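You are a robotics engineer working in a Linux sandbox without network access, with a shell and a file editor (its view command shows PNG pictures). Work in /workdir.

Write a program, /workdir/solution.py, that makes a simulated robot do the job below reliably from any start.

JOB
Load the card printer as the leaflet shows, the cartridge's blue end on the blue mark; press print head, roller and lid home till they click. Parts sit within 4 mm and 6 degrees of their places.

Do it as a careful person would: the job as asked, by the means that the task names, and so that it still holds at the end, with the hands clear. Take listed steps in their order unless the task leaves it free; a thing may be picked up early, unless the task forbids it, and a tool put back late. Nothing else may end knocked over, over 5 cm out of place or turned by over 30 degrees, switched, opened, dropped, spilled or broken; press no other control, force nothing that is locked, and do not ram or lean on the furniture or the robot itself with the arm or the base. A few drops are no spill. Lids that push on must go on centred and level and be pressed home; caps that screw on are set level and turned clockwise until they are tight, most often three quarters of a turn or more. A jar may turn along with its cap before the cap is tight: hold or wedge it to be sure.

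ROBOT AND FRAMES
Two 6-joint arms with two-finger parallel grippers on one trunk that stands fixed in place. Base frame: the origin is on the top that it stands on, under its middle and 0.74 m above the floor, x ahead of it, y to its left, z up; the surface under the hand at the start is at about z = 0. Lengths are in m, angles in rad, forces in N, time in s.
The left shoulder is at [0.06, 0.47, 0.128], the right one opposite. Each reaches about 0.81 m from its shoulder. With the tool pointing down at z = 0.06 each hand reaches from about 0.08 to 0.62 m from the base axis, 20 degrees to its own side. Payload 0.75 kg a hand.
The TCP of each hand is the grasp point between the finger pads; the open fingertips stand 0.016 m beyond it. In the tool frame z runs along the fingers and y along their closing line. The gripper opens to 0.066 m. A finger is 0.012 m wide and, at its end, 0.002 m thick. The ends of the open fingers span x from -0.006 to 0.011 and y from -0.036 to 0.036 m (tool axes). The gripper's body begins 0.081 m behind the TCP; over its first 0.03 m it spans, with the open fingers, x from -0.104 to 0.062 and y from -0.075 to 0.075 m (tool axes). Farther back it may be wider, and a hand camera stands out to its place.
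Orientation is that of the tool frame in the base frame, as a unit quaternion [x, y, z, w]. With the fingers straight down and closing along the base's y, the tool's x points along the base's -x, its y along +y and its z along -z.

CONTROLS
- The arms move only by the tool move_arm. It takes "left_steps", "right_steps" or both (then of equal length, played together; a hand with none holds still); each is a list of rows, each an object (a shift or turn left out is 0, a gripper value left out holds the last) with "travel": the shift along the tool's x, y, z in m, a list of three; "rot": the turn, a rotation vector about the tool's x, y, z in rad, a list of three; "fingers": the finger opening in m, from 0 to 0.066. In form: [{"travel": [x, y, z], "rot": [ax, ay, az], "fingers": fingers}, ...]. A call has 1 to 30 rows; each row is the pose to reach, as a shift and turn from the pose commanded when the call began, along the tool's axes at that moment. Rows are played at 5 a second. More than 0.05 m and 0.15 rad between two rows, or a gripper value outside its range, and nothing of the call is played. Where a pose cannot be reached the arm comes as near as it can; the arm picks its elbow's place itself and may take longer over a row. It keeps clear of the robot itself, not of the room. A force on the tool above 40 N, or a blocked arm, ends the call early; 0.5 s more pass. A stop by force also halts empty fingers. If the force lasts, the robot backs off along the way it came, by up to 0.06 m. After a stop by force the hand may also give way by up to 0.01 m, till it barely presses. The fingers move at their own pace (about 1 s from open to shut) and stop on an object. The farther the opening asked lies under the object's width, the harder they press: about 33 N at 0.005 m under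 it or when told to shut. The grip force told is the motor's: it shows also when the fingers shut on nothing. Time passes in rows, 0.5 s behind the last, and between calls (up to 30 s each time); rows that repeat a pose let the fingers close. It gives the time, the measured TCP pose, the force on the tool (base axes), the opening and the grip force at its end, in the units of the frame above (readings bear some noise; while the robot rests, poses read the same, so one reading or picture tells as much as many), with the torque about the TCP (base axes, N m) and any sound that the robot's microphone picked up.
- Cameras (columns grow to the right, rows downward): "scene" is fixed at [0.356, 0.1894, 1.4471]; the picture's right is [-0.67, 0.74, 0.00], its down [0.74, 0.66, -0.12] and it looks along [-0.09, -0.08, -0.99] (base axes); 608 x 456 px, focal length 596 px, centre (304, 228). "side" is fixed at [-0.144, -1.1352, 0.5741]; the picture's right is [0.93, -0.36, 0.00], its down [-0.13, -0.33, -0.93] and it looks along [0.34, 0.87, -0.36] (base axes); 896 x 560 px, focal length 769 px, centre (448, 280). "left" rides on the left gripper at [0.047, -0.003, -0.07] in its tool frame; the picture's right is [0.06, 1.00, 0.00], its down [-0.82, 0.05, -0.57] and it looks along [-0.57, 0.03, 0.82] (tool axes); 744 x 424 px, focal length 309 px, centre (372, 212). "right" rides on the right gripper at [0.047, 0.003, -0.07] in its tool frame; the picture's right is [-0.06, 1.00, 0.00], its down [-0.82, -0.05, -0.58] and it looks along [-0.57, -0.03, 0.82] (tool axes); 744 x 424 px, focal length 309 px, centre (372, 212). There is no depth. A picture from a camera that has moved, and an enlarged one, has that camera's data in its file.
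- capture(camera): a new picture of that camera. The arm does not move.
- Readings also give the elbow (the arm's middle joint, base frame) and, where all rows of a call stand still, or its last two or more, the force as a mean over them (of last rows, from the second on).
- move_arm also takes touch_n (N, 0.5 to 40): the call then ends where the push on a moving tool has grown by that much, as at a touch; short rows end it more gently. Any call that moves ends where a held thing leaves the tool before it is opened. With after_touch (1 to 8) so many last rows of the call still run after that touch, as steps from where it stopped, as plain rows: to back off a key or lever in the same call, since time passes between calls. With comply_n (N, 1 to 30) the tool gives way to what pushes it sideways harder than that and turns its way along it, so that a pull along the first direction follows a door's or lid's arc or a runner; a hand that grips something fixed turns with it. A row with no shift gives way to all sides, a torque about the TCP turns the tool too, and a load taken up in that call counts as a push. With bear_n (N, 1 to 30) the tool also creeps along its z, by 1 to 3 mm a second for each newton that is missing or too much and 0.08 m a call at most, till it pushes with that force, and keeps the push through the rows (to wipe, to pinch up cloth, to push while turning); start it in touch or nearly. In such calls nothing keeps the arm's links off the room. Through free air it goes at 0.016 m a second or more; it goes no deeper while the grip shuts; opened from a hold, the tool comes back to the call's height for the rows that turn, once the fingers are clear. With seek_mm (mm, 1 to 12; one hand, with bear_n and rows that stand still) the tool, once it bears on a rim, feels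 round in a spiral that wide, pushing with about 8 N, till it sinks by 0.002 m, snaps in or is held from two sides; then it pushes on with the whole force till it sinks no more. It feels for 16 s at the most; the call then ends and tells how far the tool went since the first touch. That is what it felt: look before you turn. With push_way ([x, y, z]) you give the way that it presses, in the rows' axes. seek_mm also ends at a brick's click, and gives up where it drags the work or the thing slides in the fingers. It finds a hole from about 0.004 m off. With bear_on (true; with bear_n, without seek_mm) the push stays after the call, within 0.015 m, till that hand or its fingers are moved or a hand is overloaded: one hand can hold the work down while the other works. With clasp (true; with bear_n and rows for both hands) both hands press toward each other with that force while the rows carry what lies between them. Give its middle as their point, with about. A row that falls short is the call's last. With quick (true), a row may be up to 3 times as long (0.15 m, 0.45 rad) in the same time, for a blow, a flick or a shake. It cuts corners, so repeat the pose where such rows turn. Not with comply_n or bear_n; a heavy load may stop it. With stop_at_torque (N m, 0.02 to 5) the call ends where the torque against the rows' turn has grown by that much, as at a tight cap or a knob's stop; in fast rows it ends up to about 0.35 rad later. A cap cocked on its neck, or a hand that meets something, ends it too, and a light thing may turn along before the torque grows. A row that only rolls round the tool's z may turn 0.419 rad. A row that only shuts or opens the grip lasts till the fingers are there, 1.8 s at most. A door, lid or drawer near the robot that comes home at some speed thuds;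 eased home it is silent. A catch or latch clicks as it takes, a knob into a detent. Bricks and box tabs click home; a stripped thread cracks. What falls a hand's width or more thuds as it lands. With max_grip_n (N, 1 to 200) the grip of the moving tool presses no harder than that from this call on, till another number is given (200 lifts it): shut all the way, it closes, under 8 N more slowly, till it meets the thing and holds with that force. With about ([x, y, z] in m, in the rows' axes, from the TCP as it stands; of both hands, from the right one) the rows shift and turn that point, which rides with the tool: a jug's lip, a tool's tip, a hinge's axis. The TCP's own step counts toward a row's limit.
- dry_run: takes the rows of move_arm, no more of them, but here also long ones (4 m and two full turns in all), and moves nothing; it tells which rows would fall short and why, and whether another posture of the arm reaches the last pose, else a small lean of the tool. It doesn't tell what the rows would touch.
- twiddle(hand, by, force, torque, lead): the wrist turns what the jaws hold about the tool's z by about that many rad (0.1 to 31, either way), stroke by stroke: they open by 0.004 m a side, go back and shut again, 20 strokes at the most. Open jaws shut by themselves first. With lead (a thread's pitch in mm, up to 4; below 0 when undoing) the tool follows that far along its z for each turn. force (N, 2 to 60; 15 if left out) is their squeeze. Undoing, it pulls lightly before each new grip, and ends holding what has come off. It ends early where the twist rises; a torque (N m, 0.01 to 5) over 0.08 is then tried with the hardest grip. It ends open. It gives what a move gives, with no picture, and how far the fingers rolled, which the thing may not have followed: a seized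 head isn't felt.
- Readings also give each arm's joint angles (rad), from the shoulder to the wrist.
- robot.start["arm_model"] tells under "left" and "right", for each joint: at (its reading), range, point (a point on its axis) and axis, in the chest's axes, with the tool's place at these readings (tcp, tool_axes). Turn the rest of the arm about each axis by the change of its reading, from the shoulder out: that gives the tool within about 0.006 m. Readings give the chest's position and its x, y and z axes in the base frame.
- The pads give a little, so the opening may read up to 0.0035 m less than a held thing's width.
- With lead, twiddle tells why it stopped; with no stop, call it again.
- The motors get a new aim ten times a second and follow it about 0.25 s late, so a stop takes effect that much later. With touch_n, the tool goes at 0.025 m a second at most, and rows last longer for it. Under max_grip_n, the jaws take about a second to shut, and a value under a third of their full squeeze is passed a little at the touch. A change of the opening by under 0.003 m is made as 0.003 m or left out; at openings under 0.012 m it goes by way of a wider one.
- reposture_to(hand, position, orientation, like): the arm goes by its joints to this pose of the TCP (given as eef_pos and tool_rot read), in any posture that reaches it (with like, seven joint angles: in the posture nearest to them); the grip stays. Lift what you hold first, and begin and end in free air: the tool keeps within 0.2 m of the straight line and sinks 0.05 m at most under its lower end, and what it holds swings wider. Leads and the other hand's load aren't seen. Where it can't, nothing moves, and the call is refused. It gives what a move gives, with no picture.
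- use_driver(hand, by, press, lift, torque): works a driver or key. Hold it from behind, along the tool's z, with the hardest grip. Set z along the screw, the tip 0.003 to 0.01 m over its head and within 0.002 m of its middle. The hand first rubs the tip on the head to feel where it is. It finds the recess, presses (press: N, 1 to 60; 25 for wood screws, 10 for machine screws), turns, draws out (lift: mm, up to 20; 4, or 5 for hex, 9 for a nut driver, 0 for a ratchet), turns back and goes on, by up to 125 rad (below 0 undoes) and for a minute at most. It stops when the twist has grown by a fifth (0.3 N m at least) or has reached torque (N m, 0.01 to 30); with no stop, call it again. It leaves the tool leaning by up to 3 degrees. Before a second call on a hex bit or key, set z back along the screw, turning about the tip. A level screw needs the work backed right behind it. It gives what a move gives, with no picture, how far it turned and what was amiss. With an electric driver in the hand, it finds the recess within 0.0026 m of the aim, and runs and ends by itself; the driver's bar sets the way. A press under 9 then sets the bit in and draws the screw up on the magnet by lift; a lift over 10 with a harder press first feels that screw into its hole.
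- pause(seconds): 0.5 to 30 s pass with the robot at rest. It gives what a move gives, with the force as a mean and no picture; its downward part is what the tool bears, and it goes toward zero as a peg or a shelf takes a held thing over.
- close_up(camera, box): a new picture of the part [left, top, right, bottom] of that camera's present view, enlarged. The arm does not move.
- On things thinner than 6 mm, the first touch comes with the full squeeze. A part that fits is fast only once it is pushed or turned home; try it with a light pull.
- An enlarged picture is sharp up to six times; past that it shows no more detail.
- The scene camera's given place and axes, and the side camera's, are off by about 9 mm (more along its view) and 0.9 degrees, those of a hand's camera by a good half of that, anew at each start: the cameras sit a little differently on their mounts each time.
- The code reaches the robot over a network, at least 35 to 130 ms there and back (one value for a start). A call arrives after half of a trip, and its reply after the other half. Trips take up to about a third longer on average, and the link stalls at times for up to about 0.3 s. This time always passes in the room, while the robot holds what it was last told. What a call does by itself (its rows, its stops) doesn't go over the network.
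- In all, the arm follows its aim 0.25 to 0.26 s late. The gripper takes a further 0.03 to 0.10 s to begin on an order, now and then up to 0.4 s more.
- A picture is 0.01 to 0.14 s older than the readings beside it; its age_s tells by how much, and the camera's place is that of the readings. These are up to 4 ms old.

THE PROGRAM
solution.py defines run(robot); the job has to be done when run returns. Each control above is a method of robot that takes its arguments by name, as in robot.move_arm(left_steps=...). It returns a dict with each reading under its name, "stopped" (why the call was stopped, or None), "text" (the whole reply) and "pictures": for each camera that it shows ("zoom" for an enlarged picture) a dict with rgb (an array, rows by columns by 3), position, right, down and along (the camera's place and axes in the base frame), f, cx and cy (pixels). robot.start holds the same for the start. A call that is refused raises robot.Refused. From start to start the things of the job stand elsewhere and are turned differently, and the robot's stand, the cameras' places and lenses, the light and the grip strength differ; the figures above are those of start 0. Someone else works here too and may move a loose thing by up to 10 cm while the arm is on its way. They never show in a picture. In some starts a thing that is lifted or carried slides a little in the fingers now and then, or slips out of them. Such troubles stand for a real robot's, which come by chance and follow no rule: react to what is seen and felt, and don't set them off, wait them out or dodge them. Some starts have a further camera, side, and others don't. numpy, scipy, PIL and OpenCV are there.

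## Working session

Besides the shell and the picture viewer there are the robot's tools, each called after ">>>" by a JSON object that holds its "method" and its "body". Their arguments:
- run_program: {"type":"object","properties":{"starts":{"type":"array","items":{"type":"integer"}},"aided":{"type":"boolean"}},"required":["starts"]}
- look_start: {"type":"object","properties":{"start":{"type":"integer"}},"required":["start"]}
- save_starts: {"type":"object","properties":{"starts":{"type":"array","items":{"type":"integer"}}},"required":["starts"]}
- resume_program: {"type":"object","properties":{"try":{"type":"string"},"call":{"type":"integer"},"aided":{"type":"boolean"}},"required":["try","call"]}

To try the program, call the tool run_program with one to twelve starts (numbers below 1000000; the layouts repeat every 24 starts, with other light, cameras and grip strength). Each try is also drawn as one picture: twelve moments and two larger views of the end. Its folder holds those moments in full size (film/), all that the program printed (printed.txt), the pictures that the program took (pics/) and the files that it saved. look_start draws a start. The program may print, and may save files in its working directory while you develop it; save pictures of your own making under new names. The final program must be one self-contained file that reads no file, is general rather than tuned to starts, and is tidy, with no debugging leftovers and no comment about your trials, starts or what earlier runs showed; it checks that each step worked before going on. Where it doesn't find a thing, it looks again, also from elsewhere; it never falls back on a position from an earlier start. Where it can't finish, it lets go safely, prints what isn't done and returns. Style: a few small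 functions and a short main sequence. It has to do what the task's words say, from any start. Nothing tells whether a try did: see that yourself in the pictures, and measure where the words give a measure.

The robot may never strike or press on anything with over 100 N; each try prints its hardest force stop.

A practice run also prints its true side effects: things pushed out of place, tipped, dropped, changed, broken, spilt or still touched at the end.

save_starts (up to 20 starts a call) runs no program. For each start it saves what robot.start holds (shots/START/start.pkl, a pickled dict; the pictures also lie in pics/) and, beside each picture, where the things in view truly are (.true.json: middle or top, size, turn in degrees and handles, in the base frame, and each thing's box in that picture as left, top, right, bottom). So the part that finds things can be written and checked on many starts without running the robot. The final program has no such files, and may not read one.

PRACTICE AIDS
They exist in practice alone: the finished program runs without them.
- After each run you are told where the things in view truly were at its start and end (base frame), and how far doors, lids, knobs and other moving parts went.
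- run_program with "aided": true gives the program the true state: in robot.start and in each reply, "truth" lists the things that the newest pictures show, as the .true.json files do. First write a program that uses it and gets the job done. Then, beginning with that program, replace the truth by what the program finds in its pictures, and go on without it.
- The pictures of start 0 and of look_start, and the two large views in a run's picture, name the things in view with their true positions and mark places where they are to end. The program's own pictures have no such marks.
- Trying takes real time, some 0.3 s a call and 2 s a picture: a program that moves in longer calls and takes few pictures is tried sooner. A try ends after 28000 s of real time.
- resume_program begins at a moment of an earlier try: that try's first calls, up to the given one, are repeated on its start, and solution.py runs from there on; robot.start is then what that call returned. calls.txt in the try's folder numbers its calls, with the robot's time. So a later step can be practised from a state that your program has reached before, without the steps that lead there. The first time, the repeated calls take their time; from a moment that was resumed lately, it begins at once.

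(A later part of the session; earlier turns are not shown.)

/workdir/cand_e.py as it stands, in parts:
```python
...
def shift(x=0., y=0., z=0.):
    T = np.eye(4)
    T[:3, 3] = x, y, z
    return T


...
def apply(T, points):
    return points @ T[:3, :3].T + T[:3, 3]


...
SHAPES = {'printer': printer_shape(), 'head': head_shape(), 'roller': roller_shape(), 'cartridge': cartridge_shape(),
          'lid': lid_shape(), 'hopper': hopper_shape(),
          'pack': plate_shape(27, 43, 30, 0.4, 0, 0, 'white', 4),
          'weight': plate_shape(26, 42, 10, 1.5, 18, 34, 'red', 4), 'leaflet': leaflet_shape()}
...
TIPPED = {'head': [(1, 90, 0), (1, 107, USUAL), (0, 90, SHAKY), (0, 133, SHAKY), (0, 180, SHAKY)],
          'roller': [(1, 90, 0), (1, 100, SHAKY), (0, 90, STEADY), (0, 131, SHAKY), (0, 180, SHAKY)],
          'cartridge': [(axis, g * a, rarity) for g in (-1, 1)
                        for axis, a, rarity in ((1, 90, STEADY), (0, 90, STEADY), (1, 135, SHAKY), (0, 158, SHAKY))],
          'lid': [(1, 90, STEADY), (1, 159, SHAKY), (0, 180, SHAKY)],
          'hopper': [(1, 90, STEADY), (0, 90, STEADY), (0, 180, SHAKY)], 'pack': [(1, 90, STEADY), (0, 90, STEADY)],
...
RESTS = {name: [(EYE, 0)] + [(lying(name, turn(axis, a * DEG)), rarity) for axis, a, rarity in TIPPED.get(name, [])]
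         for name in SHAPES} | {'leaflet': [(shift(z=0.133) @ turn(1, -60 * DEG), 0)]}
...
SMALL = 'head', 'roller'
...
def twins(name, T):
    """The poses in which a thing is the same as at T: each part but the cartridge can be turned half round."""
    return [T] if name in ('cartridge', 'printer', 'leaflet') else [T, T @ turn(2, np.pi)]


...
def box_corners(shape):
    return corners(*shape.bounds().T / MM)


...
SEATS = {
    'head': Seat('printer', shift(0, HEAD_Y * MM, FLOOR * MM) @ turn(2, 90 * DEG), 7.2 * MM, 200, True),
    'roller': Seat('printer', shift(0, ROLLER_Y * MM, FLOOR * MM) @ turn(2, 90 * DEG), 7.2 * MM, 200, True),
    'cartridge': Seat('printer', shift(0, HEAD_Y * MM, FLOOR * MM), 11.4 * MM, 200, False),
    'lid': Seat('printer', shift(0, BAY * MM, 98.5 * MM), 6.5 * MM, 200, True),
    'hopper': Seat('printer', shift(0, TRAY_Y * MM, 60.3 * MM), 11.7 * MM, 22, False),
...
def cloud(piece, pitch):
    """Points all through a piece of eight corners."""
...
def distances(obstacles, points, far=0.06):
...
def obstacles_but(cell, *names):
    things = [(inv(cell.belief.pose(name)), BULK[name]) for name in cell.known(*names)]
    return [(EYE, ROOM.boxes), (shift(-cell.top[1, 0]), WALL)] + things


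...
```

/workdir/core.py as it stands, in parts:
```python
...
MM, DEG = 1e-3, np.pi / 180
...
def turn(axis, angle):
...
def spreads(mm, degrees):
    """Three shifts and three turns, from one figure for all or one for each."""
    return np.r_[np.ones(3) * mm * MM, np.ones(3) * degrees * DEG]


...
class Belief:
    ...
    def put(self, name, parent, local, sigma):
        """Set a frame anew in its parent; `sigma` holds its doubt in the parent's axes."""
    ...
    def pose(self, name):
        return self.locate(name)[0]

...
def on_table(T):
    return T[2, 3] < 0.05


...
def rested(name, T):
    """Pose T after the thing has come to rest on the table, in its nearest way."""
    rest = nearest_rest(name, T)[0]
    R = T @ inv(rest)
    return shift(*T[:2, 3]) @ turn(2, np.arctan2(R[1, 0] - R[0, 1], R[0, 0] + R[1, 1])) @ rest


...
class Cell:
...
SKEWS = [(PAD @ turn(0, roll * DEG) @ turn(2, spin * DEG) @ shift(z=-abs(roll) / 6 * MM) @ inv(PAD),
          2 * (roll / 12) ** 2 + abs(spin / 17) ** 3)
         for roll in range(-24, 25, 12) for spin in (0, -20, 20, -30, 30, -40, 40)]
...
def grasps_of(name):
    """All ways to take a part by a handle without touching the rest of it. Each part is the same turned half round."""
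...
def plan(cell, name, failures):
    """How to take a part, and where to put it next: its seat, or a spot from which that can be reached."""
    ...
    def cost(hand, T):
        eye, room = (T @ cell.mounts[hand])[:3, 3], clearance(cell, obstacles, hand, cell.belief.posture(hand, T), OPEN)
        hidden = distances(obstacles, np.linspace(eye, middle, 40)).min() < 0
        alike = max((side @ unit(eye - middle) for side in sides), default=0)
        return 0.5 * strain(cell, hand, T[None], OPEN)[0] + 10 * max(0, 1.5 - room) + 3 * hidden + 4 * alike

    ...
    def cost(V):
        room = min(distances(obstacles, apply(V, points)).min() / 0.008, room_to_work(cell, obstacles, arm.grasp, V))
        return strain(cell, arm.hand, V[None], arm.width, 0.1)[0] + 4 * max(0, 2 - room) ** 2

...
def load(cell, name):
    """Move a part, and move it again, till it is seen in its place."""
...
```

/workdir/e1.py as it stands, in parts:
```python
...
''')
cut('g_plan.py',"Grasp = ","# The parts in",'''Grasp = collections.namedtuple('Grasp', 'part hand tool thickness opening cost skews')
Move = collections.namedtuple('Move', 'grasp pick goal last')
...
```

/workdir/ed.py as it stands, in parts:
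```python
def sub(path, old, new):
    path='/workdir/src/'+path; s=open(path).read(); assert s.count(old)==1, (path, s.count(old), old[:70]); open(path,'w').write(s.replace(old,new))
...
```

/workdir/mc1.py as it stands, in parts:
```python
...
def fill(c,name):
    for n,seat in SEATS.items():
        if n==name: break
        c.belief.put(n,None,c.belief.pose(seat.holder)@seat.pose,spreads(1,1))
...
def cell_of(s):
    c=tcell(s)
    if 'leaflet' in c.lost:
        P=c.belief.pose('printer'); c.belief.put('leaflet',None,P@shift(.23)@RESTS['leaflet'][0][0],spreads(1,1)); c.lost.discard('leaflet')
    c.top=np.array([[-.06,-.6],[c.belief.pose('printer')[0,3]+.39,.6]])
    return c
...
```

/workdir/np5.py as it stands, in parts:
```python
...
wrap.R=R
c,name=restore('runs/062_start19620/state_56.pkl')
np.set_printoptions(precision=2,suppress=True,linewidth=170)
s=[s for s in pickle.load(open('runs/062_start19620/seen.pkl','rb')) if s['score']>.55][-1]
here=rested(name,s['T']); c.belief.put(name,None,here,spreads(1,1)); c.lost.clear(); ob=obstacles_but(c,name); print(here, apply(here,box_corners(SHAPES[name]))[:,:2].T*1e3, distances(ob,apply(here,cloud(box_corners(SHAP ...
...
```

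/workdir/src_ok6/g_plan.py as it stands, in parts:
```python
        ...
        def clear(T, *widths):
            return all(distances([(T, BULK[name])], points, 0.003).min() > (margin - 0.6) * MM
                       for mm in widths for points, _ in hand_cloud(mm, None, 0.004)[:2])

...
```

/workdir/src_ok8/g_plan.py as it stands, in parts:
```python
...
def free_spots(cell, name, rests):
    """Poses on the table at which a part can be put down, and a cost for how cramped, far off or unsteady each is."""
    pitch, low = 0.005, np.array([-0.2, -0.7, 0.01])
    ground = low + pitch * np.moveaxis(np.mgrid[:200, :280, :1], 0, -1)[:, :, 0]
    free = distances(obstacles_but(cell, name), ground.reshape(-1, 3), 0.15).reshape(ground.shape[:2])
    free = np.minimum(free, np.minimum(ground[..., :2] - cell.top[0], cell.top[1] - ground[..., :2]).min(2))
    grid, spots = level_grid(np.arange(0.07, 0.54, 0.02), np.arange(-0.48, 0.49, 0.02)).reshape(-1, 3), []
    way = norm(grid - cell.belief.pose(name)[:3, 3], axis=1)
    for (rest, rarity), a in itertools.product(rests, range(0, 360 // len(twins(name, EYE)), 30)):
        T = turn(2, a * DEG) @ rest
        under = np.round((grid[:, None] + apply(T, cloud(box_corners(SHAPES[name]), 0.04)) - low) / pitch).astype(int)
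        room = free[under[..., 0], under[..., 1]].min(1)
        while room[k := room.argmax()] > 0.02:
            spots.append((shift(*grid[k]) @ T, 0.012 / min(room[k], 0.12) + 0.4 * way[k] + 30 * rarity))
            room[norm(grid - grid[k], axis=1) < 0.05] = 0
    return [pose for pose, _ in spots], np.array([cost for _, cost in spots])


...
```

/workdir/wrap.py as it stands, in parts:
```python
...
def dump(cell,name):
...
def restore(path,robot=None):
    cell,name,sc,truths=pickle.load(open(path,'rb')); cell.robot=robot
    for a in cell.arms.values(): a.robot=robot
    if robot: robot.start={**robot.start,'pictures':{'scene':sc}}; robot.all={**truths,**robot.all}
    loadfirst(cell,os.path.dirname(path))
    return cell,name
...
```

```bash
cd /workdir && grep -n -E "NO PLAN|PLAN|look|DRAW|HOPE|fell|INJECT" runs/062_start19620/trace.txt | head -50; cat src/f_look.py
```

```text
1:[19]  look1 scene ?pri60 ?pri60 ?pri60 ?pri59 pri60/0 ?lea37 ?lea35 ?lea74 ?lea74 lea82/2 ?hea68 ?rol74 ?rol33 ?car73 ?car72 ?lid60 ?hop65 ?hop40 ?hop29 ?pac78 ^8 ?pac49 ?pac35 ?wei77 pac78/8 wei79/3 rol73/2 car72/1 hea67/1 hop66/1 lid60/0 
2:[21]  look2 left pri55/6 hea70/1 car67/0 pac70/2 lea69/1 
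3:[23]  look3 left pri63/1 hea68/1 lid67/1 hop51/0 pac69/0 lea71/1 
4:[26]  look4 right pri57/7 lid71/17 hop59/8 pac72/1 wei75/5 lea76/1 
5:[28]  look5 right pri56/1 rol59/2 car66/1 pac59/1 wei75/1 lea70/0 
6:[30]  look6 scene pri59/0 hea70/0 rol64/0 car73/0 lid69/0 hop62/0 pac81/0 wei81/0 lea80/1 
8:[31] INJECT sink head
9:[31] NO PLAN head
10:[31] DRAW_NEAR
11:[31] DRAW_NEAR
12:[31] NO PLAN head
13:[31] DRAW_NEAR
14:[33]  look7 left pri57/0 car68/0 hop57/1 pac69/0 lea71/0 ?hea59d0 ?hea29d0 ?hea44d0 ?hea58d0 hea70/0  err (-3 -2 -0) tilt 90/90
15:[36]  look8 right pri50/2 lid71/0 hop59/1 pac71/1 wei74/4 lea76/1 
16:[36] PLAN head left 29  lean 0>0 (0.46 0.20) > (0.47 0.44) tilt 90 t=104.2
18:[39]  look9 left wei70/8 lea!-50/8 ?hea63d1 hea61/8  err (-0 -4 0) tilt 90/90
21:[42]  look10 left pri!-50/8 hea57/7 wei66/2 
25:[48]  look11 left H:hea car54/13  inhand (0.1 0.0 2.2 0.0 0.1 0.0) ERR (-1 -6 4) tilt 90/90
26:[49] INJECT head 20/48 (0.134 0.341 0.077)
33:[54]   fell head thought (0.492 0.339 0.012) true ([0.449, 0.177, 0.01], -119.0, 108) printer (0.355 -0.012)
36:[62]  look12 scene pri59/0 rol63/0 car73/0 lid68/0 hop61/0 pac81/0 wei81/0 lea80/1 ?hea50d0 ?hea31d0 ?hea29d0 ?hea11d0 hea62/1 
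37:[62] DRAW_NEAR
39:[66]  look13 left pri74/3 lid53/3 ?hea53d1 ?hea9d1 ^49 ?hea8d1 hea63/0  err (-0 -3 0) tilt 108/107
40:[66] NO PLAN head
41:[66] DRAW_NEAR
43:[68]  look14 left pri79/9 lea75/1 ?hea53d2 ?hea16d2 ?hea11d2 hea56/1  err (-1 0 0) tilt 108/107
44:[68] NO PLAN head
45:[68] DRAW_NEAR
47:[70]  look15 left car56/1 ?hea56d3 ?hea29d3 ^12 ?hea13d3 hea59/0  err (-1 -3 0) tilt 108/107
48:[70] NO PLAN head
49:[70] DRAW_NEAR
51:[72]  look16 left lea76/0 ?hea57d4 ?hea18d4 ^36 hea59/1  err (-0 -3 -0) tilt 108/107
52:[72] NO PLAN head
53:[72] DRAW_NEAR
55:[75]  look17 left ?hea59d5 hea64/3  err (-0 -3 0) tilt 108/107
56:[75] NO PLAN head
57:[75] DRAW_NEAR
59:[78]  look18 left pri50/0 ?hea63d5 ?hea30d5 ?hea4d5 ^17 hea57/2  err (-1 -4 -2) tilt 108/90
60:[78] PLAN head left 28  lean 50>40 (0.44 0.17) > (0.43 0.46) tilt 0 t=418.9
62:[80]  look19 left pri77/3 ?hea62d5 ?hea24d5 ?hea17d5 hea69/0  err (-1 -4 -0) tilt 108/107
63:[80] NO PLAN head
64:[80] DRAW_NEAR
66:[82]  look20 left pri71/1 wei84/0 ?hea61d5 ?hea19d5 hea60/2  err (-1 -3 0) tilt 108/107
67:[82] NO PLAN head
68:[82] DRAW_NEAR
70:[84]  look21 left pri61/7 lea73/1 ?hea60d5 ?hea29d5 ?hea36d5 hea60/1  err (-0 -4 -0) tilt 108/107
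71:[84] NO PLAN head
72:[84] DRAW_NEAR
74:[86]  look22 left pri59/2 ?hea57d5 ?hea13d5 ?hea6d5 hea56/0  err (-0 -4 0) tilt 108/107
75:[86] NO PLAN head
# ---------------------------------------------------------------- looking

POOR, GOOD, CLEAR, SURE = 0.3, 0.4, 0.68, {name: 0.5 for name in SHAPES} | {'printer': 0.43, 'leaflet': 0.64}
RESTING, FALLEN, HELD = spreads((20, 20, 0.2), (0.1, 0.1, 8)), spreads(7, 8), spreads((1.2, 0.4, 1.5), (0.6, 1.3, 0.6))


def camera_pose(picture):
    T = shift(*picture['position'])
    T[:3, :3] = Rotation.from_matrix(np.transpose([picture[k] for k in ('right', 'down', 'along')])).as_matrix()
    return T


def box_corners(shape):
    return corners(*shape.bounds().T / MM)


def on_table(T):
    return T[2, 3] < 0.05


def nearest_rest(name, T):
    rests = [(rest @ turn(2, a), rarity) for rest, rarity in RESTS[name] for a in (0, np.pi)]
    return max(rests, key=lambda item: item[0][2, :3] @ T[2, :3])


def rested(name, T):
    """Pose T after the thing has come to rest on the table, in its nearest way."""
    rest = nearest_rest(name, T)[0]
    R = T @ inv(rest)
    return shift(*T[:2, 3]) @ turn(2, np.arctan2(R[1, 0] - R[0, 1], R[0, 0] + R[1, 1])) @ rest


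def rarity_of(name, T):
    rest, rarity = nearest_rest(name, T)
    return rarity if rest[2, :3] @ T[2, :3] > np.cos(7 * DEG) else LEANING


def covariance(T, sigma):
    """A pose's doubt in its own axes, from its spreads in the base's."""
    axes = np.kron(np.eye(2), T[:3, :3])
    return axes.T * sigma ** 2 @ axes


def level_grid(x, y, z=0.):
    return np.stack(np.meshgrid(x, y, [z]), -1)[:, :, 0]


def table_top(view, pose):
    """The lowest and the highest x and y of the table's top, from a view from above; the wall behind is less green."""
    x, y = np.arange(-0.3, 0.9, 0.004), np.arange(-0.8, 0.8, 0.004)
    uv = view.pixels(apply(inv(pose), level_grid(x, y)))
    red, green, blue = cv2.split(cv2.blur(view.smooth[view.at(uv)], (3, 3)) + 1)
    bare, greenness = view.shows(uv) & (view.colours[TINT['table']][view.at(uv)] > 0.5), green ** 2 / (red * blue)
    bare &= (x < 0.55) | (greenness > 0.96 * np.median(greenness[bare]))
    bare, shows = cv2.medianBlur(np.uint8(bare), 5), view.shows(uv)
    x, y = x[bare.sum(0) > 0.25 * shows.sum(0)], y[bare.sum(1) > 0.3 * shows.sum(1)]
    return np.array([[x.min(initial=-0.04), y.min(initial=-0.5)], [x.max(initial=0.6), y.max(initial=0.5)]])


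class Witness:
    """A view in which a lost thing is looked for. A dropped part may lie in any way, and on other things."""

    def __init__(self, cell, name, view):
        self.name, self.shape, self.view, self.dropped = name, SHAPES.get(name), view, name in cell.dropped
        self.pose, self.hiders = cell.belief.pose(view.camera), cell.hiders(name, view)
        self.back, self.obstacles = inv(self.pose), obstacles_but(cell, name, *cell.lost)
        self.cell, self.top, self.in_vain = cell, cell.top, False

    def strange(self):
        """A map of where the view shows neither the table, nor a known thing, nor what was there from the first."""
        view, grid = self.view, self.view.grid(3)
        uv = grid.reshape(-1, 2)
        usual = view.colours[TINT['table']][view.at(uv)]
        for (shape, M), grow in itertools.product(self.hiders + [(ROOM, self.back)], (0, 4 * MM)):
            tints = tints_at(shape, view, M, uv, grow)
            due = view.colours[(tints, *view.at(uv))] if self.dropped and shape is not SHAPES['leaflet'] else 1
            usual = np.maximum(usual, due * (tints != BEHIND))
        ground = view.ground(uv, self.pose)
        beyond = (ground[:, :2] != ground[:, :2].clip(*self.top)).any(1)
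        usual = np.max([usual, beyond, self.cell.clutter_at(ground)], 0)
        return cv2.resize(np.float32(1 - usual.reshape(grid.shape[:2])), view.free.shape[::-1])

    def spots(self):
        """Points in line with the places where the view has most of the thing's key colour."""
        view, size = self.view, self.shape.bounds()[1]
        if self.name not in SEATS:
            return [np.array([x, y, size[2] / 2]) for x in (0.35, 0.55) for y in (-0.12, 0.12)]
        grid = level_grid(*(np.arange(*ends, 0.003) for ends in self.top.T), size[2] / 2)
        uv = view.pixels(apply(self.back, grid))
        amount = self.strange * view.colours[KEY_TINTS[self.name]].max(0).clip(0.3 * self.dropped)
        amount = cv2.GaussianBlur(amount[view.at(uv)] * view.shows(uv), (0, 0), size[0] / 0.006)
        peaks = np.argwhere((amount == cv2.dilate(amount, np.ones((15, 15)))) & (amount > 0.1))
        return [grid[i, j] for i, j in sorted(peaks, key=lambda p: -amount[tuple(p)])[:3]]

    def footholds(self, spot):
        """Where the thing may stand if its middle is in line with this spot."""
        eye, half = self.pose[:3, 3], np.array([0, 0, self.shape.bounds()[1, 2] / 2])
        heights = np.arange(0, 0.15 if self.dropped else MM, 3 * MM)[:, None]
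        feet = eye + (spot - eye) * (heights + half[2] - eye[2]) / (spot[2] - eye[2]) - half
        free = distances(self.obstacles, feet) > 0
        return feet[np.r_[True, free[1:] & ~free[:-1]]]

    def match(self, foot, ways):
        """How well the thing matches at best if it lies in one of these ways near that foothold: score, pose, doubt."""
        name, shape, level = self.name, self.shape, len(ways) == 1 and foot[2] < MM
        far = 400 * shape.bounds()[1, 0] + (16 if self.dropped else 6) if name in SEATS else 70
        doubt = covariance(ways[0], spreads((far, far, 4), (1, 1, 8)) if level else spreads(far, 8))
        angles = range(-30, 31, 10) if name == 'leaflet' else range(0, 360, 10 if level else 20)
        guesses = [self.back @ shift(*foot) @ turn(2, a * DEG) @ centred(name, T) for T in ways for a in angles]
        score, M, _ = search(shape, self.view, guesses, doubt, self.hiders, 'table' if foot[2] < MM else None)
        return score * min(1, 0.3 + shown(shape, self.view, M, self.hiders)), self.pose @ M, doubt

    def judge(self, T, doubt):
        """A pose's score in this view, the share of the thing that shows, and the pose and its doubt after that."""
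        shape, view, M = self.shape, self.view, self.back @ T
        if shown(shape, view, M, self.hiders) < 0.1:
            return 0., 0., T, doubt
        score, M, information = search(shape, view, guesses_around(shape, M, doubt), doubt, self.hiders, None)
        if self.dropped:
            score += 0.3 * (overlap(shape, view, M, self.strange)(M) - 0.6)
        doubt = inv(inv(doubt) + information) + np.diag(spreads(2, 1) ** 2)
        return score, shown(shape, view, M, self.hiders), self.pose @ M, doubt

    def raised(self, T):
        """Pose T, drawn towards the camera if it is sunk into the table: one view tells little about distance."""
        sight, sunk = self.pose[:3, 3] - T[:3, 3], lying(self.name, T)[2, 3] - T[2, 3]
        return shift(*sight * sunk / sight[2]) @ T if sunk > 8 * MM else T

    def best_pose(self, spot, last, earlier):
        """The thing's likeliest pose near a spot, with its score; `last` holds its last pose if that is near."""
        name, groups = self.name, ways_to_lie(self.name, self.dropped)
        found = [self.match(foot, ways) for foot in self.footholds(spot) for ways in groups]
        found.sort(key=lambda item: rarity_of(name, item[1]) - item[0])
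        if not self.dropped:
            return found[0][0] - rarity_of(name, found[0][1]), found[0][1]
        starts = [(T, covariance(T, FALLEN)) for T in last] + [item[1:] for item in found[:12]]
        judged = [testimony([self] + earlier[-3:], T, doubt) for T, doubt in starts]
        return max(((score - self.cell.oddness(name, T), T) for score, T in judged), key=lambda item: item[0])


def testimony(witnesses, T, doubt):
    """The best pose near T by all these views, and its mean score; a view counts by how much of the thing it shows."""
    scores = []
    for witness in witnesses:
        score, share, T, doubt = witness.judge(T, doubt)
        scores.append((score, share))
    scores, shares = np.transpose(scores)
    return scores @ shares / max(shares.sum(), 0.7) * min(1, shares[0] / 0.25), T


class Cell:
    """The robot, and what it knows of the things around it."""

    def __init__(self, robot):
        self.robot, self.belief, self.lost, self.unsighted = robot, Belief(), set(SHAPES), set(SIDE)
        self.tables = dict.fromkeys(['scene', *SIDE], np.array([136., 148, 122]))
        self.hues, self.mounts, self.clicked = collections.defaultdict(list), {}, set()
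        self.belief.put('scene camera', None, camera_pose(robot.start['pictures']['scene']), np.zeros(6))
        self.belief.loosen('scene camera', spreads((7, 7, 14), 0.9))
        for hand in SIDE:
            self.belief.add_arm(hand, read_posture(robot.start, hand), camera_pose(robot.start['pictures'][hand]))
            self.mounts[hand] = self.belief.local[hand + ' camera']
        self.arms = {hand: Arm(robot, self.belief, hand) for hand in SIDE}
        self.overview = self.picture('scene')
        self.top = table_top(self.overview, self.belief.pose('scene camera'))
        self.clutter, self.dropped, self.lost_at = np.zeros(self.overview.free.shape), {}, {}

    def known(self, *but):
        return [name for name in SHAPES if name in self.belief.slot and name not in but]

    def lose(self, name):
        """Note that a thing is not where it was; a part may then lie in any way, and its witnesses are out of date."""
        self.lost.add(name)
        if name in SEATS:
            self.dropped[name] = []
            self.lost_at.setdefault(name, self.belief.pose(name))

    def oddness(self, name, T):
        """How much speaks against a lost part being at pose T: it seldom lies in a rare way, or gets far."""
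        way = norm(gap(self.lost_at.get(name, T), T)[:2])
        return rarity_of(name, T) + 0.4 * np.clip(way - 0.1, 0, 0.2)

    def busy(self):
        return [arm for arm in self.arms.values() if arm.grasp]

    def load_of(self, hand):
        return next((name for name in self.known() if self.belief.parent[name] == hand), None)

    def note_clutter(self):
        """Remember what else the scene camera shows, so that it is not taken for a part later on."""
        view = self.picture('scene')
        self.clutter = cv2.dilate(Witness(self, None, view).strange * view.free, np.ones((7, 7)))

    def clutter_at(self, points):
        uv = self.overview.pixels(apply(inv(self.belief.pose('scene camera')), points))
        return self.clutter[self.overview.at(uv)] * self.overview.shows(uv, True)

    def picture(self, camera, around=None, radius=0.):
        """A new view with the robot itself blanked out; the scene's can be enlarged around a place."""
        if around is None:
            shot = self.robot.capture(camera=camera)['pictures'][camera]
        else:
            whole, point = self.robot.start['pictures'][camera], apply(inv(self.belief.pose('scene camera')), around)
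            size, middle = np.array(whole['rgb'].shape[1::-1]), np.array([whole['cx'], whole['cy']])
            half = size * np.clip(radius * whole['f'] / point[2] / size[1], 1 / 12, 0.45)
            middle = np.clip(middle + whole['f'] * point[:2] / point[2], half, size - half)
            shot = self.robot.close_up(camera=camera, box=[*middle - half, *middle + half])['pictures']['zoom']
        centre, up = (shot['cx'] - 0.5, shot['cy'] - 0.5), camera_pose(shot)[2, :3]
        view = View(camera + ' camera', shot['rgb'], shot['f'], centre, up, self.tables[camera])
        if camera in SIDE:
            self.belief.read(camera, joint_angles(SIDE[camera], camera_pose(shot) @ inv(self.mounts[camera])))
        if camera in self.unsighted and self.arms[camera].width > 0.06:
            self.sight_fingers(camera, view)
        self.blank_robot(camera, view)
        self.measure_table(camera, view)
        return view.afresh(self.tables[camera])

    def measure_table(self, camera, view):
        """Find the table's colour in this view. Its hue is learnt for each camera where the top should be bare."""
        uv = view.grid(6).reshape(-1, 2)
        pixels, ground = view.smooth[view.at(uv)] + 0.1, view.ground(uv, self.belief.pose(view.camera))
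        hues, lit = pixels / pixels[:, 1:2], view.shows(uv) & (pixels[:, 1] > 70) & (pixels[:, 1] < 245)
        bare = lit & (abs(ground[:, :2] - [0.33, 0]) < [0.35, 0.52]).all(1)
        for shape, M in self.hiders(None, view):
            bare &= tints_at(shape, view, M, uv, 0.01) == BEHIND
        if bare.mean() > 0.1 and (camera == 'scene' or self.known()):
            self.hues[camera].append(np.median(hues[bare], 0))
        if self.hues[camera]:
            alike = lit & (abs(hues / np.median(self.hues[camera], 0) - 1) < 0.05).all(1)
            if alike.mean() > 0.06:
                self.tables[camera] = np.median(pixels[alike], 0)

    def blank_robot(self, camera, view):
        belief = self.belief
        for hand, arm in self.arms.items():
            if hand == camera:
                frame, pieces = hand, finger_pieces(arm.width, FINGER_IN_VIEW)
            else:
                frame, pieces = hand + ' base', arm_pieces(arm.side, belief.angles(hand), arm.width)
            for piece in pieces:
                view.blank(apply(belief.relate(frame, view.camera)[0], piece), int(view.f / 110) + 1)

    def sight_fingers(self, hand, view):
        """Find from the open fingers how the hand's camera truly sits."""
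        M, doubt = self.belief.expect(hand, view.camera)
        guesses = [shift(z=depth * MM) @ M for depth in range(-24, 25, 4)]
        score, M, information = search(fingers_shape(self.arms[hand].width), view, guesses, 2 * doubt, behind=None)
        if score > 0.56 and self.belief.learn(hand, view.camera, M, information):
            self.unsighted.discard(hand)

    def hiders(self, name, view):
        return [(SHAPES[other], self.belief.relate(other, view.camera)[0]) for other in self.known(name, *self.lost)]

    def sight(self, name, view):
        """Look for a thing where it is thought to be, and learn from what is seen."""
        shape, (M, doubt) = SHAPES[name], self.belief.expect(name, view.camera)
        doubt = 3 * doubt + np.diag(spreads(0.7, 0.3) ** 2)
        score, M, information = search(shape, view, guesses_around(shape, M, doubt), doubt, self.hiders(name, view),
                                       'table' if name == 'leaflet' or on_table(self.belief.pose(name)) else None)
        blur = 8 if name == 'leaflet' else 2 if view.camera == 'scene camera' else 1
        enough = SURE[name] if name in self.lost else GOOD if rarity_of(name, self.belief.pose(name)) <= USUAL else POOR
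        return score > enough and self.belief.learn(name, view.camera, M, information, blur)

    def hold(self, name, arm, local):
        arm.hold = local
        self.belief.put(name, arm.hand, local, np.zeros(6))
        self.belief.loosen(name, HELD, inv(local) @ PAD)

    def sight_load(self, name, arm, view):
        """See how a part sits in the fingers; it is taken to have slid or swung only where that fits clearly better."""
        shape, part = SHAPES[name], inv(PAD) @ arm.hold
        pads = self.belief.relate(arm.hand, view.camera)[0] @ PAD
        down = MM * unit((self.belief.pose(arm.hand) @ PAD)[2, :3] * [-1, 0, -1])
        if name in SMALL:
            covers = overlap(shape, view, pads @ part, view.colours[KEY_TINTS[name]].max(0), KEY_TINTS[name])
            mm = np.argmax([covers(pads @ shift(*mm * down) @ part) - 0.02 * (mm > 0) - 0.005 * mm for mm in range(17)])
            return self.hold(name, arm, PAD @ shift(*mm * down) @ part)

        def slip(M):
            return untwist(inv(pads) @ M @ inv(part)) * [1, 0, 1, 0, 1, 0]

        def steadiness(M):
            return -0.01 * abs(slip(M) / spreads(2, 1.1)).sum()

        guesses = [pads @ shift(*mm * down) @ turn(1, degrees * DEG) @ part
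                   for mm in range(-8, 17, 4) for degrees in range(-36, 37, 6)]
        doubt = adjoint(inv(part)) * HELD ** 2 @ adjoint(inv(part)).T
        score, M, information = search(shape, view, guesses, doubt, (), None, steadiness)
        if score > GOOD:
            self.hold(name, arm, PAD @ twist(slip(M) * (norm(slip(M) / HELD) > 2.5)) @ part)
            self.belief.learn(name, view.camera, M, information)

    def taken(self, name, T):
        """Whether another thing already stands where this one would be."""
        middle = apply(T, SHAPES[name].bounds().mean(0))
        return any((np.diff(np.vstack([SHAPES[other].bounds(), apply(inv(self.belief.pose(other)), middle)])[[0, 2, 1]],
                            axis=0) > 0).all() for other in self.known(name, *self.lost))

    def places(self, name, witness):
        """The spots where a lost thing may be, each with the thing's last pose if that is in line with it."""
        if name not in self.known():
            return [(spot, []) for spot in witness.spots()]
        last = self.belief.pose(name)
        middle, spots = apply(last, SHAPES[name].bounds().mean(0)), witness.spots()
        aside = [norm(np.cross(spot - middle, unit(middle - witness.pose[:3, 3]))) for spot in spots]
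        places = [(spot, [last] if distance < 0.03 else []) for spot, distance in zip(spots, aside)]
        return places if min(aside, default=1) < 0.01 else places + [(middle, [last])]

    def finds(self, name, view):
        """A lost thing's best pose at each place where it may be, with the score and the witness of each."""
        witness = Witness(self, name, view)
        for spot, last in self.places(name, witness):
            if view.camera == 'scene camera' and name in SEATS:
                witness = Witness(self, name, self.picture('scene', spot, 0.06 + SHAPES[name].bounds().max()))
            score, T = witness.best_pose(spot, last, self.dropped.get(name))
            witness.view = witness.view.afresh(witness.view.table)
            if witness.dropped or score > SURE[name]:
                yield score, witness.raised(T), witness
            if witness.dropped and score > CLEAR:
                break

    def discover(self, names, view):
        """Look for lost things anywhere in the view; the best match has the first claim on a place."""
        finds = sorted((find for name in names for find in self.finds(name, view)), key=lambda find: -find[0])
        for score, T, witness in finds:
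            name = witness.name
            if name in self.lost and (score > GOOD if witness.dropped else not self.taken(name, T)):
                if name in self.known():
                    T = min(twins(name, T), key=lambda T: norm(gap(self.belief.pose(name), T)))
                resting = not witness.dropped or near(T, rested(name, T), 10, 7)
                self.belief.put(name, None, *((rested(name, T), RESTING) if resting else (T, FALLEN / 2)))
                self.lost.discard(name)
                if not self.sight(name, witness.view.afresh(witness.view.table)):
                    self.lost.add(name)
        for witness in {witness.name: witness for _, _, witness in finds[::-1] if witness.dropped}.values():
            self.keep(witness)

    def keep(self, witness):
        """Keep a view of a dropped part. If it was in vain, the part may have been moved since those that showed it."""
        witness.in_vain = witness.name in self.lost
        earlier = [other for other in self.dropped[witness.name] if other.in_vain or not witness.in_vain]
        self.dropped[witness.name] = earlier[-4:] + [witness]

    def check_on(self, name, view):
        """Whether a thing is seen where it is thought to be; it is lost if it should show clearly and doesn't."""
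        M = self.belief.relate(name, view.camera)[0]
        share, from_above = shown(SHAPES[name], view, M, self.hiders(name, view)), view.up @ unit(M[:3, 3]) < -0.4
        if share > (0.1 if name == 'printer' else 0.25) and self.sight(name, view):
            self.lost.discard(name)
            return True
        covered = name == 'printer' and self.dropped
        if share > 0.7 and from_above and self.belief.parent[name] is None and not covered:
            self.lose(name)
        return False

    def witness(self, hand, name):
        """A new view of a part, in which only the things around it have been checked on."""
        view = self.picture(hand)
        for other in self.known(name):
            self.check_on(other, view)
        return Witness(self, name, view)

    def look(self, camera, *wanted):
        """Take a picture, check on all things in it and search it for the wanted ones. Gives those that were seen."""
        view, load = self.picture(camera), self.load_of(camera)
        if load:
            self.sight_load(load, self.arms[camera], view)
        astray = self.lost.intersection(wanted, SEATS)
        seen = {name for name in self.known(*astray, *map(self.load_of, SIDE)) if self.check_on(name, view)}
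        missing = self.lost.intersection(wanted)
        self.top = table_top(self.overview, self.belief.pose('scene camera'))
        for group in (['printer'], ['leaflet'], SEATS):
            self.discover([name for name in group if name in missing], view)
        return (seen | missing) - self.lost
```

```bash
cd /workdir && cat > np6.py <<'E'
from wrap import *
import wrap
wrap.F=sys.stdout
class R: n=0; t=0
wrap.R=R
c,name=restore('runs/062_start19620/state_56.pkl')
np.set_printoptions(precision=3,suppress=True,linewidth=170)
for s in pickle.load(open('runs/062_start19620/seen.pkl','rb')):
    if s['score']<.5: continue
    T=s['T']; print(s['k'],round(s['score'],2),T[2],T[:2,3],on_table(T),s['true'] and (s['true']['centre'],s['true']['tilt'],s['true']['yaw']))
s=[s for s in pickle.load(open('runs/062_start19620/seen.pkl','rb')) if s['score']>.55][-1]
print({k:v[:3,3] for k,v in s['poses'].items()}); print(s['poses'].get('head'))
for here in (rested(name,s['T']), s['T'], s['poses']['head']):
    c.belief.put(name,None,here,spreads(1,1)); c.lost.clear()
    print(here[2]); core.plan(c,name,[])
E
python3 np6.py
```

```text
7 0.59 [ 0.997 -0.015 -0.07   0.016] [0.456 0.196] True ([0.47, 0.191, 0.012], 90, -10.0)
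7 0.58 [-1.     0.002 -0.011  0.014] [0.457 0.196] True ([0.47, 0.191, 0.012], 90, -10.0)
9 0.63 [-1.     0.005 -0.011  0.012] [0.459 0.196] True ([0.47, 0.191, 0.012], 90, -10.0)
12 0.5 [-0.946  0.001 -0.323  0.014] [0.445 0.17 ] True ([0.449, 0.177, 0.01], 108, -119.0)
13 0.53 [ 0.949 -0.    -0.316  0.015] [0.444 0.169] True ([0.449, 0.177, 0.01], 108, -119.0)
14 0.53 [ 0.953  0.    -0.302  0.015] [0.443 0.168] True ([0.449, 0.177, 0.01], 108, -119.0)
15 0.56 [ 0.951  0.024 -0.308  0.014] [0.443 0.166] True ([0.449, 0.177, 0.01], 108, -119.0)
16 0.57 [ 0.949 -0.002 -0.315  0.015] [0.443 0.168] True ([0.449, 0.177, 0.01], 108, -119.0)
17 0.59 [ 0.94  -0.012 -0.342  0.017] [0.443 0.168] True ([0.449, 0.177, 0.01], 108, -119.0)
18 0.63 [-0.997  0.028 -0.069  0.009] [0.443 0.17 ] True ([0.449, 0.177, 0.01], 108, -119.0)
19 0.62 [ 0.953  0.005 -0.302  0.015] [0.443 0.168] True ([0.449, 0.177, 0.01], 108, -119.0)
20 0.61 [-0.951 -0.003 -0.308  0.015] [0.443 0.169] True ([0.449, 0.177, 0.01], 108, -119.0)
21 0.6 [ 0.948  0.014 -0.319  0.014] [0.444 0.168] True ([0.449, 0.177, 0.01], 108, -119.0)
22 0.57 [-0.951 -0.005 -0.309  0.015] [0.442 0.169] True ([0.449, 0.177, 0.01], 108, -119.0)
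23 0.58 [ 0.947  0.005 -0.321  0.014] [0.443 0.169] True ([0.449, 0.177, 0.01], 108, -119.0)
24 0.6 [ 0.947 -0.003 -0.321  0.015] [0.442 0.168] True ([0.449, 0.177, 0.01], 108, -119.0)
25 0.6 [ 0.954 -0.001 -0.299  0.014] [0.443 0.168] True ([0.449, 0.177, 0.01], 108, -119.0)
26 0.6 [ 0.956 -0.002 -0.293  0.014] [0.443 0.168] True ([0.449, 0.177, 0.01], 108, -119.0)
{'printer': array([ 0.355, -0.012,  0.   ]), 'head': array([0.443, 0.168, 0.014]), 'roller': array([0.264, 0.489, 0.01 ]), 'cartridge': array([0.33 , 0.299, 0.   ]), 'lid': array([ 0.362, -0.44 , -0.   ]), 'hopper': array([ 0.178, -0.226,  0.   ]), 'pack': array([ 0.153,  0.047, -0.   ]), 'weight': array([ 0.571,  0.333, -0.   ]), 'leaflet': array([ 0.593, -0.036,  0.133])}
[[ 0.14   0.877  0.459  0.443]
 [ 0.256 -0.48   0.839  0.168]
 [ 0.956 -0.    -0.292  0.014]
 [ 0.     0.     0.     1.   ]]
[ 0.956  0.    -0.292  0.014]
[0] NO PLAN head
[ 0.956 -0.002 -0.293  0.014]
[0] NO PLAN head
[ 0.956 -0.    -0.292  0.014]
[0] NO PLAN head
```

```bash
cd /workdir && cat > np7.py <<'E'
from wrap import *
import wrap
wrap.F=sys.stdout
class R: n=0; t=0
wrap.R=R
c,name=restore('runs/062_start19620/state_56.pkl')
np.set_printoptions(precision=3,suppress=True,linewidth=170)
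s=[s for s in pickle.load(open('runs/062_start19620/seen.pkl','rb')) if s['score']>.55][-1]
here=s['poses']['head']
c.belief.put(name,None,here,spreads(1,1)); c.lost.clear()
G=grasps_of(name); o=core.cheapest_moves
def cm(cost,final):
    chain,t=o(cost,final); n=len(SKEWS)
    print(cost.shape,np.isfinite(cost[:n]).sum(),np.isfinite(cost[n:n+2]).sum(),np.isfinite(t).sum(),[(int(p),G[k].hand,round(G[k].thickness*1e3),round(float(cost[p,k]),1)) for p,k in chain])
    return chain,t
core.cheapest_moves=cm
core.plan(c,name,[])
E
python3 np7.py; python3 np5.py
```

```text
(1910, 992) 1021 358 45 [(14, 'left', 60, 2.2), (35, 'left', 60, 9.0)]
(1910, 992) 1014 357 36 [(14, 'left', 28, 0.8), (35, 'left', 28, 14.7)]
(1910, 992) 997 356 18 [(14, 'left', 60, 1.6), (35, 'left', 60, 16.3)]
(1910, 992) 988 355 6 [(14, 'left', 28, 0.8), (35, 'left', 28, 29.4)]
(1910, 992) 988 354 5 [(14, 'left', 28, 0.5), (35, 'left', 28, 29.7)]
(1910, 992) 988 353 4 [(14, 'left', 60, 1.3), (35, 'left', 60, 30.9)]
(1910, 992) 988 352 0 []
[0] NO PLAN head
[[ 0.14  0.88  0.46  0.44]
 [ 0.26 -0.48  0.84  0.17]
 [ 0.96  0.   -0.29  0.01]
 [ 0.    0.    0.    1.  ]] [[414.56 427.84 467.23 480.51 417.92 431.2  470.59 483.87]
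 [179.48 203.83 150.75 175.1  185.64 209.99 156.91 181.26]] 0.005883370328753801
1020
('left', 28, False) 57 [(1.84, 4, 8), (1.83, 8, 10), (1.81, 8, 10), (1.73, 4, 8), (1.71, 4, 8)]
('left', 28, True) 11 [(1.17, 1, 14), (1.0, 0, 14), (0.98, 0, 14), (0.92, 0, 14), (0.91, 0, 14)]
('left', 60, False) 87 [(1.68, 2, 7), (1.19, 2, 7), (1.15, 2, 7), (1.08, 8, 25), (1.07, 4, 9)]
('left', 60, True) 228 [(1.54, 2, 16), (1.45, 8, 25), (1.23, 15, 27), (1.19, 8, 25), (1.19, 2, 16)]
('right', 60, True) 2 [(-3.43, 6, 21), (-3.6, 6, 7)]
('right', 60, False) 2 [(-3.19, 7, 23), (-3.62, 7, 8)]
('left', 29, False) 76 [(0.93, 15, 26), (0.85, 13, 19), (0.76, 22, 34), (0.76, 6, 17), (0.66, 16, 12)]
('left', 29, True) 114 [(0.5, 8, 24), (0.5, 8, 24), (0.45, 5, 22), (0.3, 14, 31), (0.04, 4, 22)]
('left', 14, False) 266 [(1.72, 15, 13), (1.67, 15, 27), (1.56, 16, 12), (1.47, 15, 26), (1.43, 8, 11)]
('left', 14, True) 177 [(1.2, 9, 0), (1.09, 2, 21), (1.02, 2, 21), (0.98, 4, 22), (0.97, 8, 24)]
```

```bash
cd /workdir && python3 - <<'E'
from ed import sub
sub('g_plan.py', """    way = norm(grid - cell.belief.pose(name)[:3, 3], axis=1)
""", """    way, up = norm(grid - cell.belief.pose(name)[:3, 3], axis=1), cell.belief.pose(name)[2, :3]
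""")
sub('g_plan.py', """        T = turn(2, a * DEG) @ rest
        under""", """        T = turn(2, a * DEG) @ max(rest, rest @ turn(2, np.pi), key=lambda R: round(R[2, :3] @ up, 1))
        under""")
E
python3 -c "import dev" && python3 np6.py | tail -8; cat mc2.py | head -40
```

```text
 [ 0.956 -0.    -0.292  0.014]
 [ 0.     0.     0.     1.   ]]
[ 0.956  0.    -0.292  0.014]
[0] PLAN head left 28  lean 47>44 (0.44 0.17) > (0.45 0.46) tilt 16 t=0
[ 0.956 -0.002 -0.293  0.014]
[0] PLAN head left 28  lean 47>44 (0.44 0.17) > (0.45 0.46) tilt 16 t=0
[ 0.956 -0.    -0.292  0.014]
[0] PLAN head left 28  lean 47>44 (0.44 0.17) > (0.45 0.46) tilt 16 t=0
from mc1 import *
cases=[x for k in (0,1) for x in pickle.load(open(f'mc_{k}.pkl','rb')) if x[3]<.3]
cases.append((8,'head',shift(.466,-.023,0)@turn(2,-28*DEG)@centred('head',RESTS['head'][2][0]),0,0))
def mk(roll,spin): return PAD@turn(0,roll*DEG)@turn(2,spin*DEG)@shift(z=-abs(roll)/6*MM)@inv(PAD)
if __name__=='__main__':
  RS=[(r,s) for r in range(-36,37,12) for s in range(-60,61,15)]; W=np.array([mk(*x) for x in RS]); ex=np.array([abs(r)/6+abs(s)/12 for r,s in RS])
  for s,name,T,room,m in cases[int(sys.argv[1])::2]:
    c=cell_of(s); fill(c,name); c.belief.put(name,None,T,spreads(1,1)); ob=obstacles_but(c,name); t=time.time(); P=[]
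    for g in grasps_of(name):
        picks=g.tool@W; costs=strain(c,g.hand,T@picks,g.opening)+ex+g.cost
        P+=[(costs[k],g,picks[k],RS[k]) for k in np.flatnonzero(np.isfinite(costs))]
    P.sort(key=lambda i:i[0]); n=0; print(s,name,T[:2,3],len(P),'best_room',best_room(c,name))
    for i,(cost,g,pick,rs) in enumerate(P):
        own=min(distances([(pick,BULK[name])],pts,.003).min() for pts,_ in hand_cloud(round(g.opening/MM),None,.004)[:2])
        if own<.0019: continue
        r=room_to_work(c,ob,g,T@pick)
        if r>.25:
            print(f'    #{i} cost {cost:.1f} {g.hand} {g.thickness*1e3:.0f} {rs} lean {lean(T@pick)/DEG:.0f} room {r:.2f} {time.time()-t:.0f}s',flush=True); n+=1
            if r>.6 or n>6: break
```

```bash
cd /workdir && cat mc1.py; cat mc4.py; nproc; free -g
```

```text
"""Monte Carlo: a part is moved by up to 10 cm; is there any first pick?  -> mc_K.pkl"""
from t5 import *
def fill(c,name):
    for n,seat in SEATS.items():
        if n==name: break
        c.belief.put(n,None,c.belief.pose(seat.holder)@seat.pose,spreads(1,1))
def best_room(c,name,enough=.45):
    here=c.belief.pose(name); ob=obstacles_but(c,name); S=np.array([s for s,_ in SKEWS]); items=[]
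    G=grasps_of(name)
    for key in {(g.hand,g.opening) for g in G}:
        gs=[g for g in G if (g.hand,g.opening)==key]
        T=np.array([here@g.tool@S for g in gs]).reshape(-1,4,4)
        cost=strain(c,key[0],T,key[1])+np.array([np.array(g.skews)+g.cost for g in gs]).ravel()
        items+=[(cost[k],gs[k//len(S)],T[k]) for k in np.flatnonzero(np.isfinite(cost))]
    items.sort(key=lambda i:i[0]); best=-9
    for cost,g,T in items:
        best=max(best,room_to_work(c,ob,g,T))
        if best>enough: break
    return best,len(items)
def cell_of(s):
    c=tcell(s)
    if 'leaflet' in c.lost:
        P=c.belief.pose('printer'); c.belief.put('leaflet',None,P@shift(.23)@RESTS['leaflet'][0][0],spreads(1,1)); c.lost.discard('leaflet')
    c.top=np.array([[-.06,-.6],[c.belief.pose('printer')[0,3]+.39,.6]])
    return c
if __name__=='__main__':
    k=int(sys.argv[1]); rng=np.random.default_rng(k); out=[]
    for s in range(k,24,2):
        c=cell_of(s)
        if c.lost: print(s,'missing',c.lost); continue
        for name in SEATS:
            fill(c,name); T0=c.belief.pose(name); ob=obstacles_but(c,name); pts=cloud(box_corners(SHAPES[name]),.008); n=0
            while n<12:
                a=rng.uniform(0,6.28); r=rng.uniform(.025,.1); T=moved(T0,np.r_[r*np.cos(a),r*np.sin(a),0,0,0,rng.uniform(-.3,.3)])
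                p=apply(T,pts)
                if distances(ob,p).min()<.006 or (p[:,:2]<c.top[0]).any() or (p[:,:2]>c.top[1]).any(): continue
                n+=1; c.belief.put(name,None,T,spreads(1,1)); room,m=best_room(c,name); out.append((s,name,T,room,m))
                if room<.3: print(s,name,T[:2,3]-[c.belief.pose('printer')[0,3],0],T[:2,3],f'room {room:.2f} of {m}',flush=True)
    pickle.dump(out,open(f'mc_{k}.pkl','wb'))
from mc1 import *
import cand_c
same=0; tt=np.zeros(2)
for s in range(int(sys.argv[1]),24,2):
    c=cell_of(s)
    for name in SEATS:
        fill(c,name); ms=[]
        for i,mod in enumerate((cand_c,core)):
            t=time.time(); ms.append(mod.plan(c,name,[])); tt[i]+=time.time()-t
        a,b=ms
        if np.allclose(a.pick,b.pick) and np.allclose(a.goal,b.goal): same+=1
        else: print(s,name,[(m.grasp.hand,m.grasp.thickness,(untwist(inv(m.grasp.tool)@m.pick)*U)[3:].round(),round(float(room_to_work(c,obstacles_but(c,name),m.grasp,c.belief.pose(name)@m.pick)),2),m.last) for m in ms],flush=True)
    print(s,'same',same,tt,flush=True)
2
               total        used        free      shared  buff/cache   available
Mem:               3           0           3           0           0           3
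Swap:              0           0           0
```

```bash
cd /workdir && cat > mc5.py <<'E'
"""Monte Carlo: a part lies in a random rest somewhere along its way; is there a plan?"""
from mc1 import *
import cand_e
k=int(sys.argv[1]); rng=np.random.default_rng(k+int(sys.argv[2])); out=[]; t0=time.time()
for s in range(k,24,2):
    c=cell_of(s)
    for name in SEATS:
        fill(c,name); T0=c.belief.pose(name); ob=obstacles_but(c,name); pts=cloud(box_corners(SHAPES[name]),.008); n=0
        seat=(c.belief.pose(SEATS[name].holder)@SEATS[name].pose)[:2,3]
        while n<(2 if name in SMALL else 1):
            i=rng.integers(len(RESTS[name])); rest=RESTS[name][i][0]; tw=twins(name,rest); j=rng.integers(len(tw))
            xy=T0[:2,3]+rng.uniform(0,1)*(seat-T0[:2,3])+rng.normal(0,.04,2)
            T=shift(*xy)@turn(2,rng.uniform(0,6.28))@tw[j]; p=apply(T,pts); d=distances(ob,p).min()
            if d<.001 or (p[:,:2]<c.top[0]).any() or (p[:,:2]>c.top[1]).any(): continue
            n+=1; c.belief.put(name,None,T,spreads(1,1)); new=core.plan(c,name,[]); old=cand_e.plan(c,name,[]) if j or name=='cartridge' else new
            out.append((s,name,T,i,j,d,bool(old),bool(new)))
            if not(old and new): print(s,name,'rest',TIPPED[name][i-1][:2] if i else 0,'twin',j,f'gap {d*1e3:.0f}',T[:2,3].round(2),'old',bool(old),'new',bool(new),flush=True)
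    pickle.dump(out,open(f'mc5_{k}.pkl','wb'))
print(len(out),sum(o[-2] for o in out),sum(o[-1] for o in out),time.time()-t0)
E
export OMP_NUM_THREADS=1 OPENBLAS_NUM_THREADS=1; (timeout 560 python3 mc5.py 0 0 > a.txt 2>&1 &) ; timeout 560 python3 mc5.py 1 0 > b.txt 2>&1; sleep 5; cat a.txt b.txt
```

```text
0 head rest (0, 180) twin 1 gap 4 [0.42 0.1 ] old False new False
0 roller rest (0, 131) twin 1 gap 25 [0.55 0.28] old False new True
4 pack rest (1, 90) twin 0 gap 2 [ 0.4  -0.03] old False new False
```

```bash
cd /workdir && python3 - <<'E'
import pickle
for k in (0,1):
    o=pickle.load(open(f'mc5_{k}.pkl','rb')); print(len(o),sum(x[-2] for x in o),sum(x[-1] for x in o),o[-1][:2])
E
```

```text
27 24 25 (4, 'weight')
36 36 36 (7, 'weight')
```

```bash
cd /workdir && export OMP_NUM_THREADS=1 OPENBLAS_NUM_THREADS=1; sed -i 's/cand_c/cand_e/g' mc4.py; (timeout 400 python3 mc4.py 0 > a.txt 2>&1 &) ; timeout 400 python3 mc4.py 1 > b.txt 2>&1; sleep 3; cat a.txt b.txt; diff cand_e.py core.py; cat batches.txt
```

```text
0 same 7 [30.69 31.4 ]
2 same 14 [53.26 54.02]
4 same 21 [132.9  134.17]
6 same 28 [177.34 178.18]
1 same 7 [54.1  52.51]
3 same 14 [102.49  99.84]
5 same 21 [175.08 172.98]
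7 same 28 [198.04 195.87]
1006a1007,1011
>     def raised(self, T):
>         """Pose T, drawn towards the camera if it is sunk into the table: one view tells little about distance."""
>         sight, sunk = self.pose[:3, 3] - T[:3, 3], lying(self.name, T)[2, 3] - T[2, 3]
>         return shift(*sight * sunk / sight[2]) @ T if sunk > 8 * MM else T
> 
1196c1201
<                 yield score, T, witness
---
>                 yield score, witness.raised(T), witness
1403c1408
<     way = norm(grid - cell.belief.pose(name)[:3, 3], axis=1)
---
>     way, up = norm(grid - cell.belief.pose(name)[:3, 3], axis=1), cell.belief.pose(name)[2, :3]
1405c1410
<         T = turn(2, a * DEG) @ rest
---
>         T = turn(2, a * DEG) @ max(rest, rest @ turn(2, np.pi), key=lambda R: round(R[2, :3] @ up, 1))
1636c1641
<     for looks in range(5):
---
>     for looks in range(7):
1645a1651,1653
>         elif looks > 1:
>             cell.lose(name)
>             look_around(cell, [LOOKOUTS[looks - 2]], name)
[426734, 532289, 139487, 491901, 525520, 26226, 647358] [14, 17, 23, 21, 16, 18, 6]
[187973, 214095, 389938, 161337, 19620, 96602, 733681] [5, 15, 10, 9, 12, 2, 1]
[768103, 281860, 882083, 298704, 706136, 802798, 302307] [7, 4, 11, 0, 8, 22, 3]
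[208412, 661795, 605989, 185656, 623450, 664177, 337221] [20, 19, 13, 16, 2, 1, 21]
[3126, 426751, 934680, 480782, 33274, 333834, 297009] [6, 7, 0, 14, 10, 18, 9]
[622539, 949280, 909876, 160204, 68639, 232601, 337805] [3, 8, 12, 4, 23, 17, 5]
[696875, 408639, 17470, 962372, 519811, 468469, 609802] [11, 15, 22, 20, 19, 13, 10]
[117847, 119248, 144129, 330696, 918962, 384627, 26796] [7, 16, 9, 0, 2, 3, 12]
[948137, 582277, 587020, 980958, 715225, 202507, 926111] [17, 13, 4, 6, 1, 19, 23]
[763239, 906128, 215900, 609694, 289949, 244838, 491267] [15, 8, 20, 22, 5, 14, 11]
[563838, 501741, 818513, 569617, 163738, 519859] [6, 21, 17, 1, 10, 19]
[983274, 879816, 666136, 624391, 912551, 765866] [18, 0, 16, 7, 23, 2]
[801973, 56955, 416865, 803500, 357252] [13, 3, 9, 4, 12]
```

```bash
cd /workdir && cp core.py cand_f.py && cp core.py solution.py && cp -r src src_ok9 && python3 -m pyflakes solution.py 2>&1 | head; awk 'length>120' solution.py | wc -l; python3 -c "
import random
random.seed(14)
for l in (5,6,8,10,11,14,15,17,19,20,21,22,1,12): print(random.randrange(4000,41000)*24+l,l,end='; ')"
```

```text
python3.13: No module named pyflakes
0
264029 5; 925062 6; 484400 8; 522418 10; 498299 11; 553742 14; 210231 15; 803393 17; 572563 19; 829940 20; 719925 21; 715414 22; 282217 1; 510468 12; 
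```

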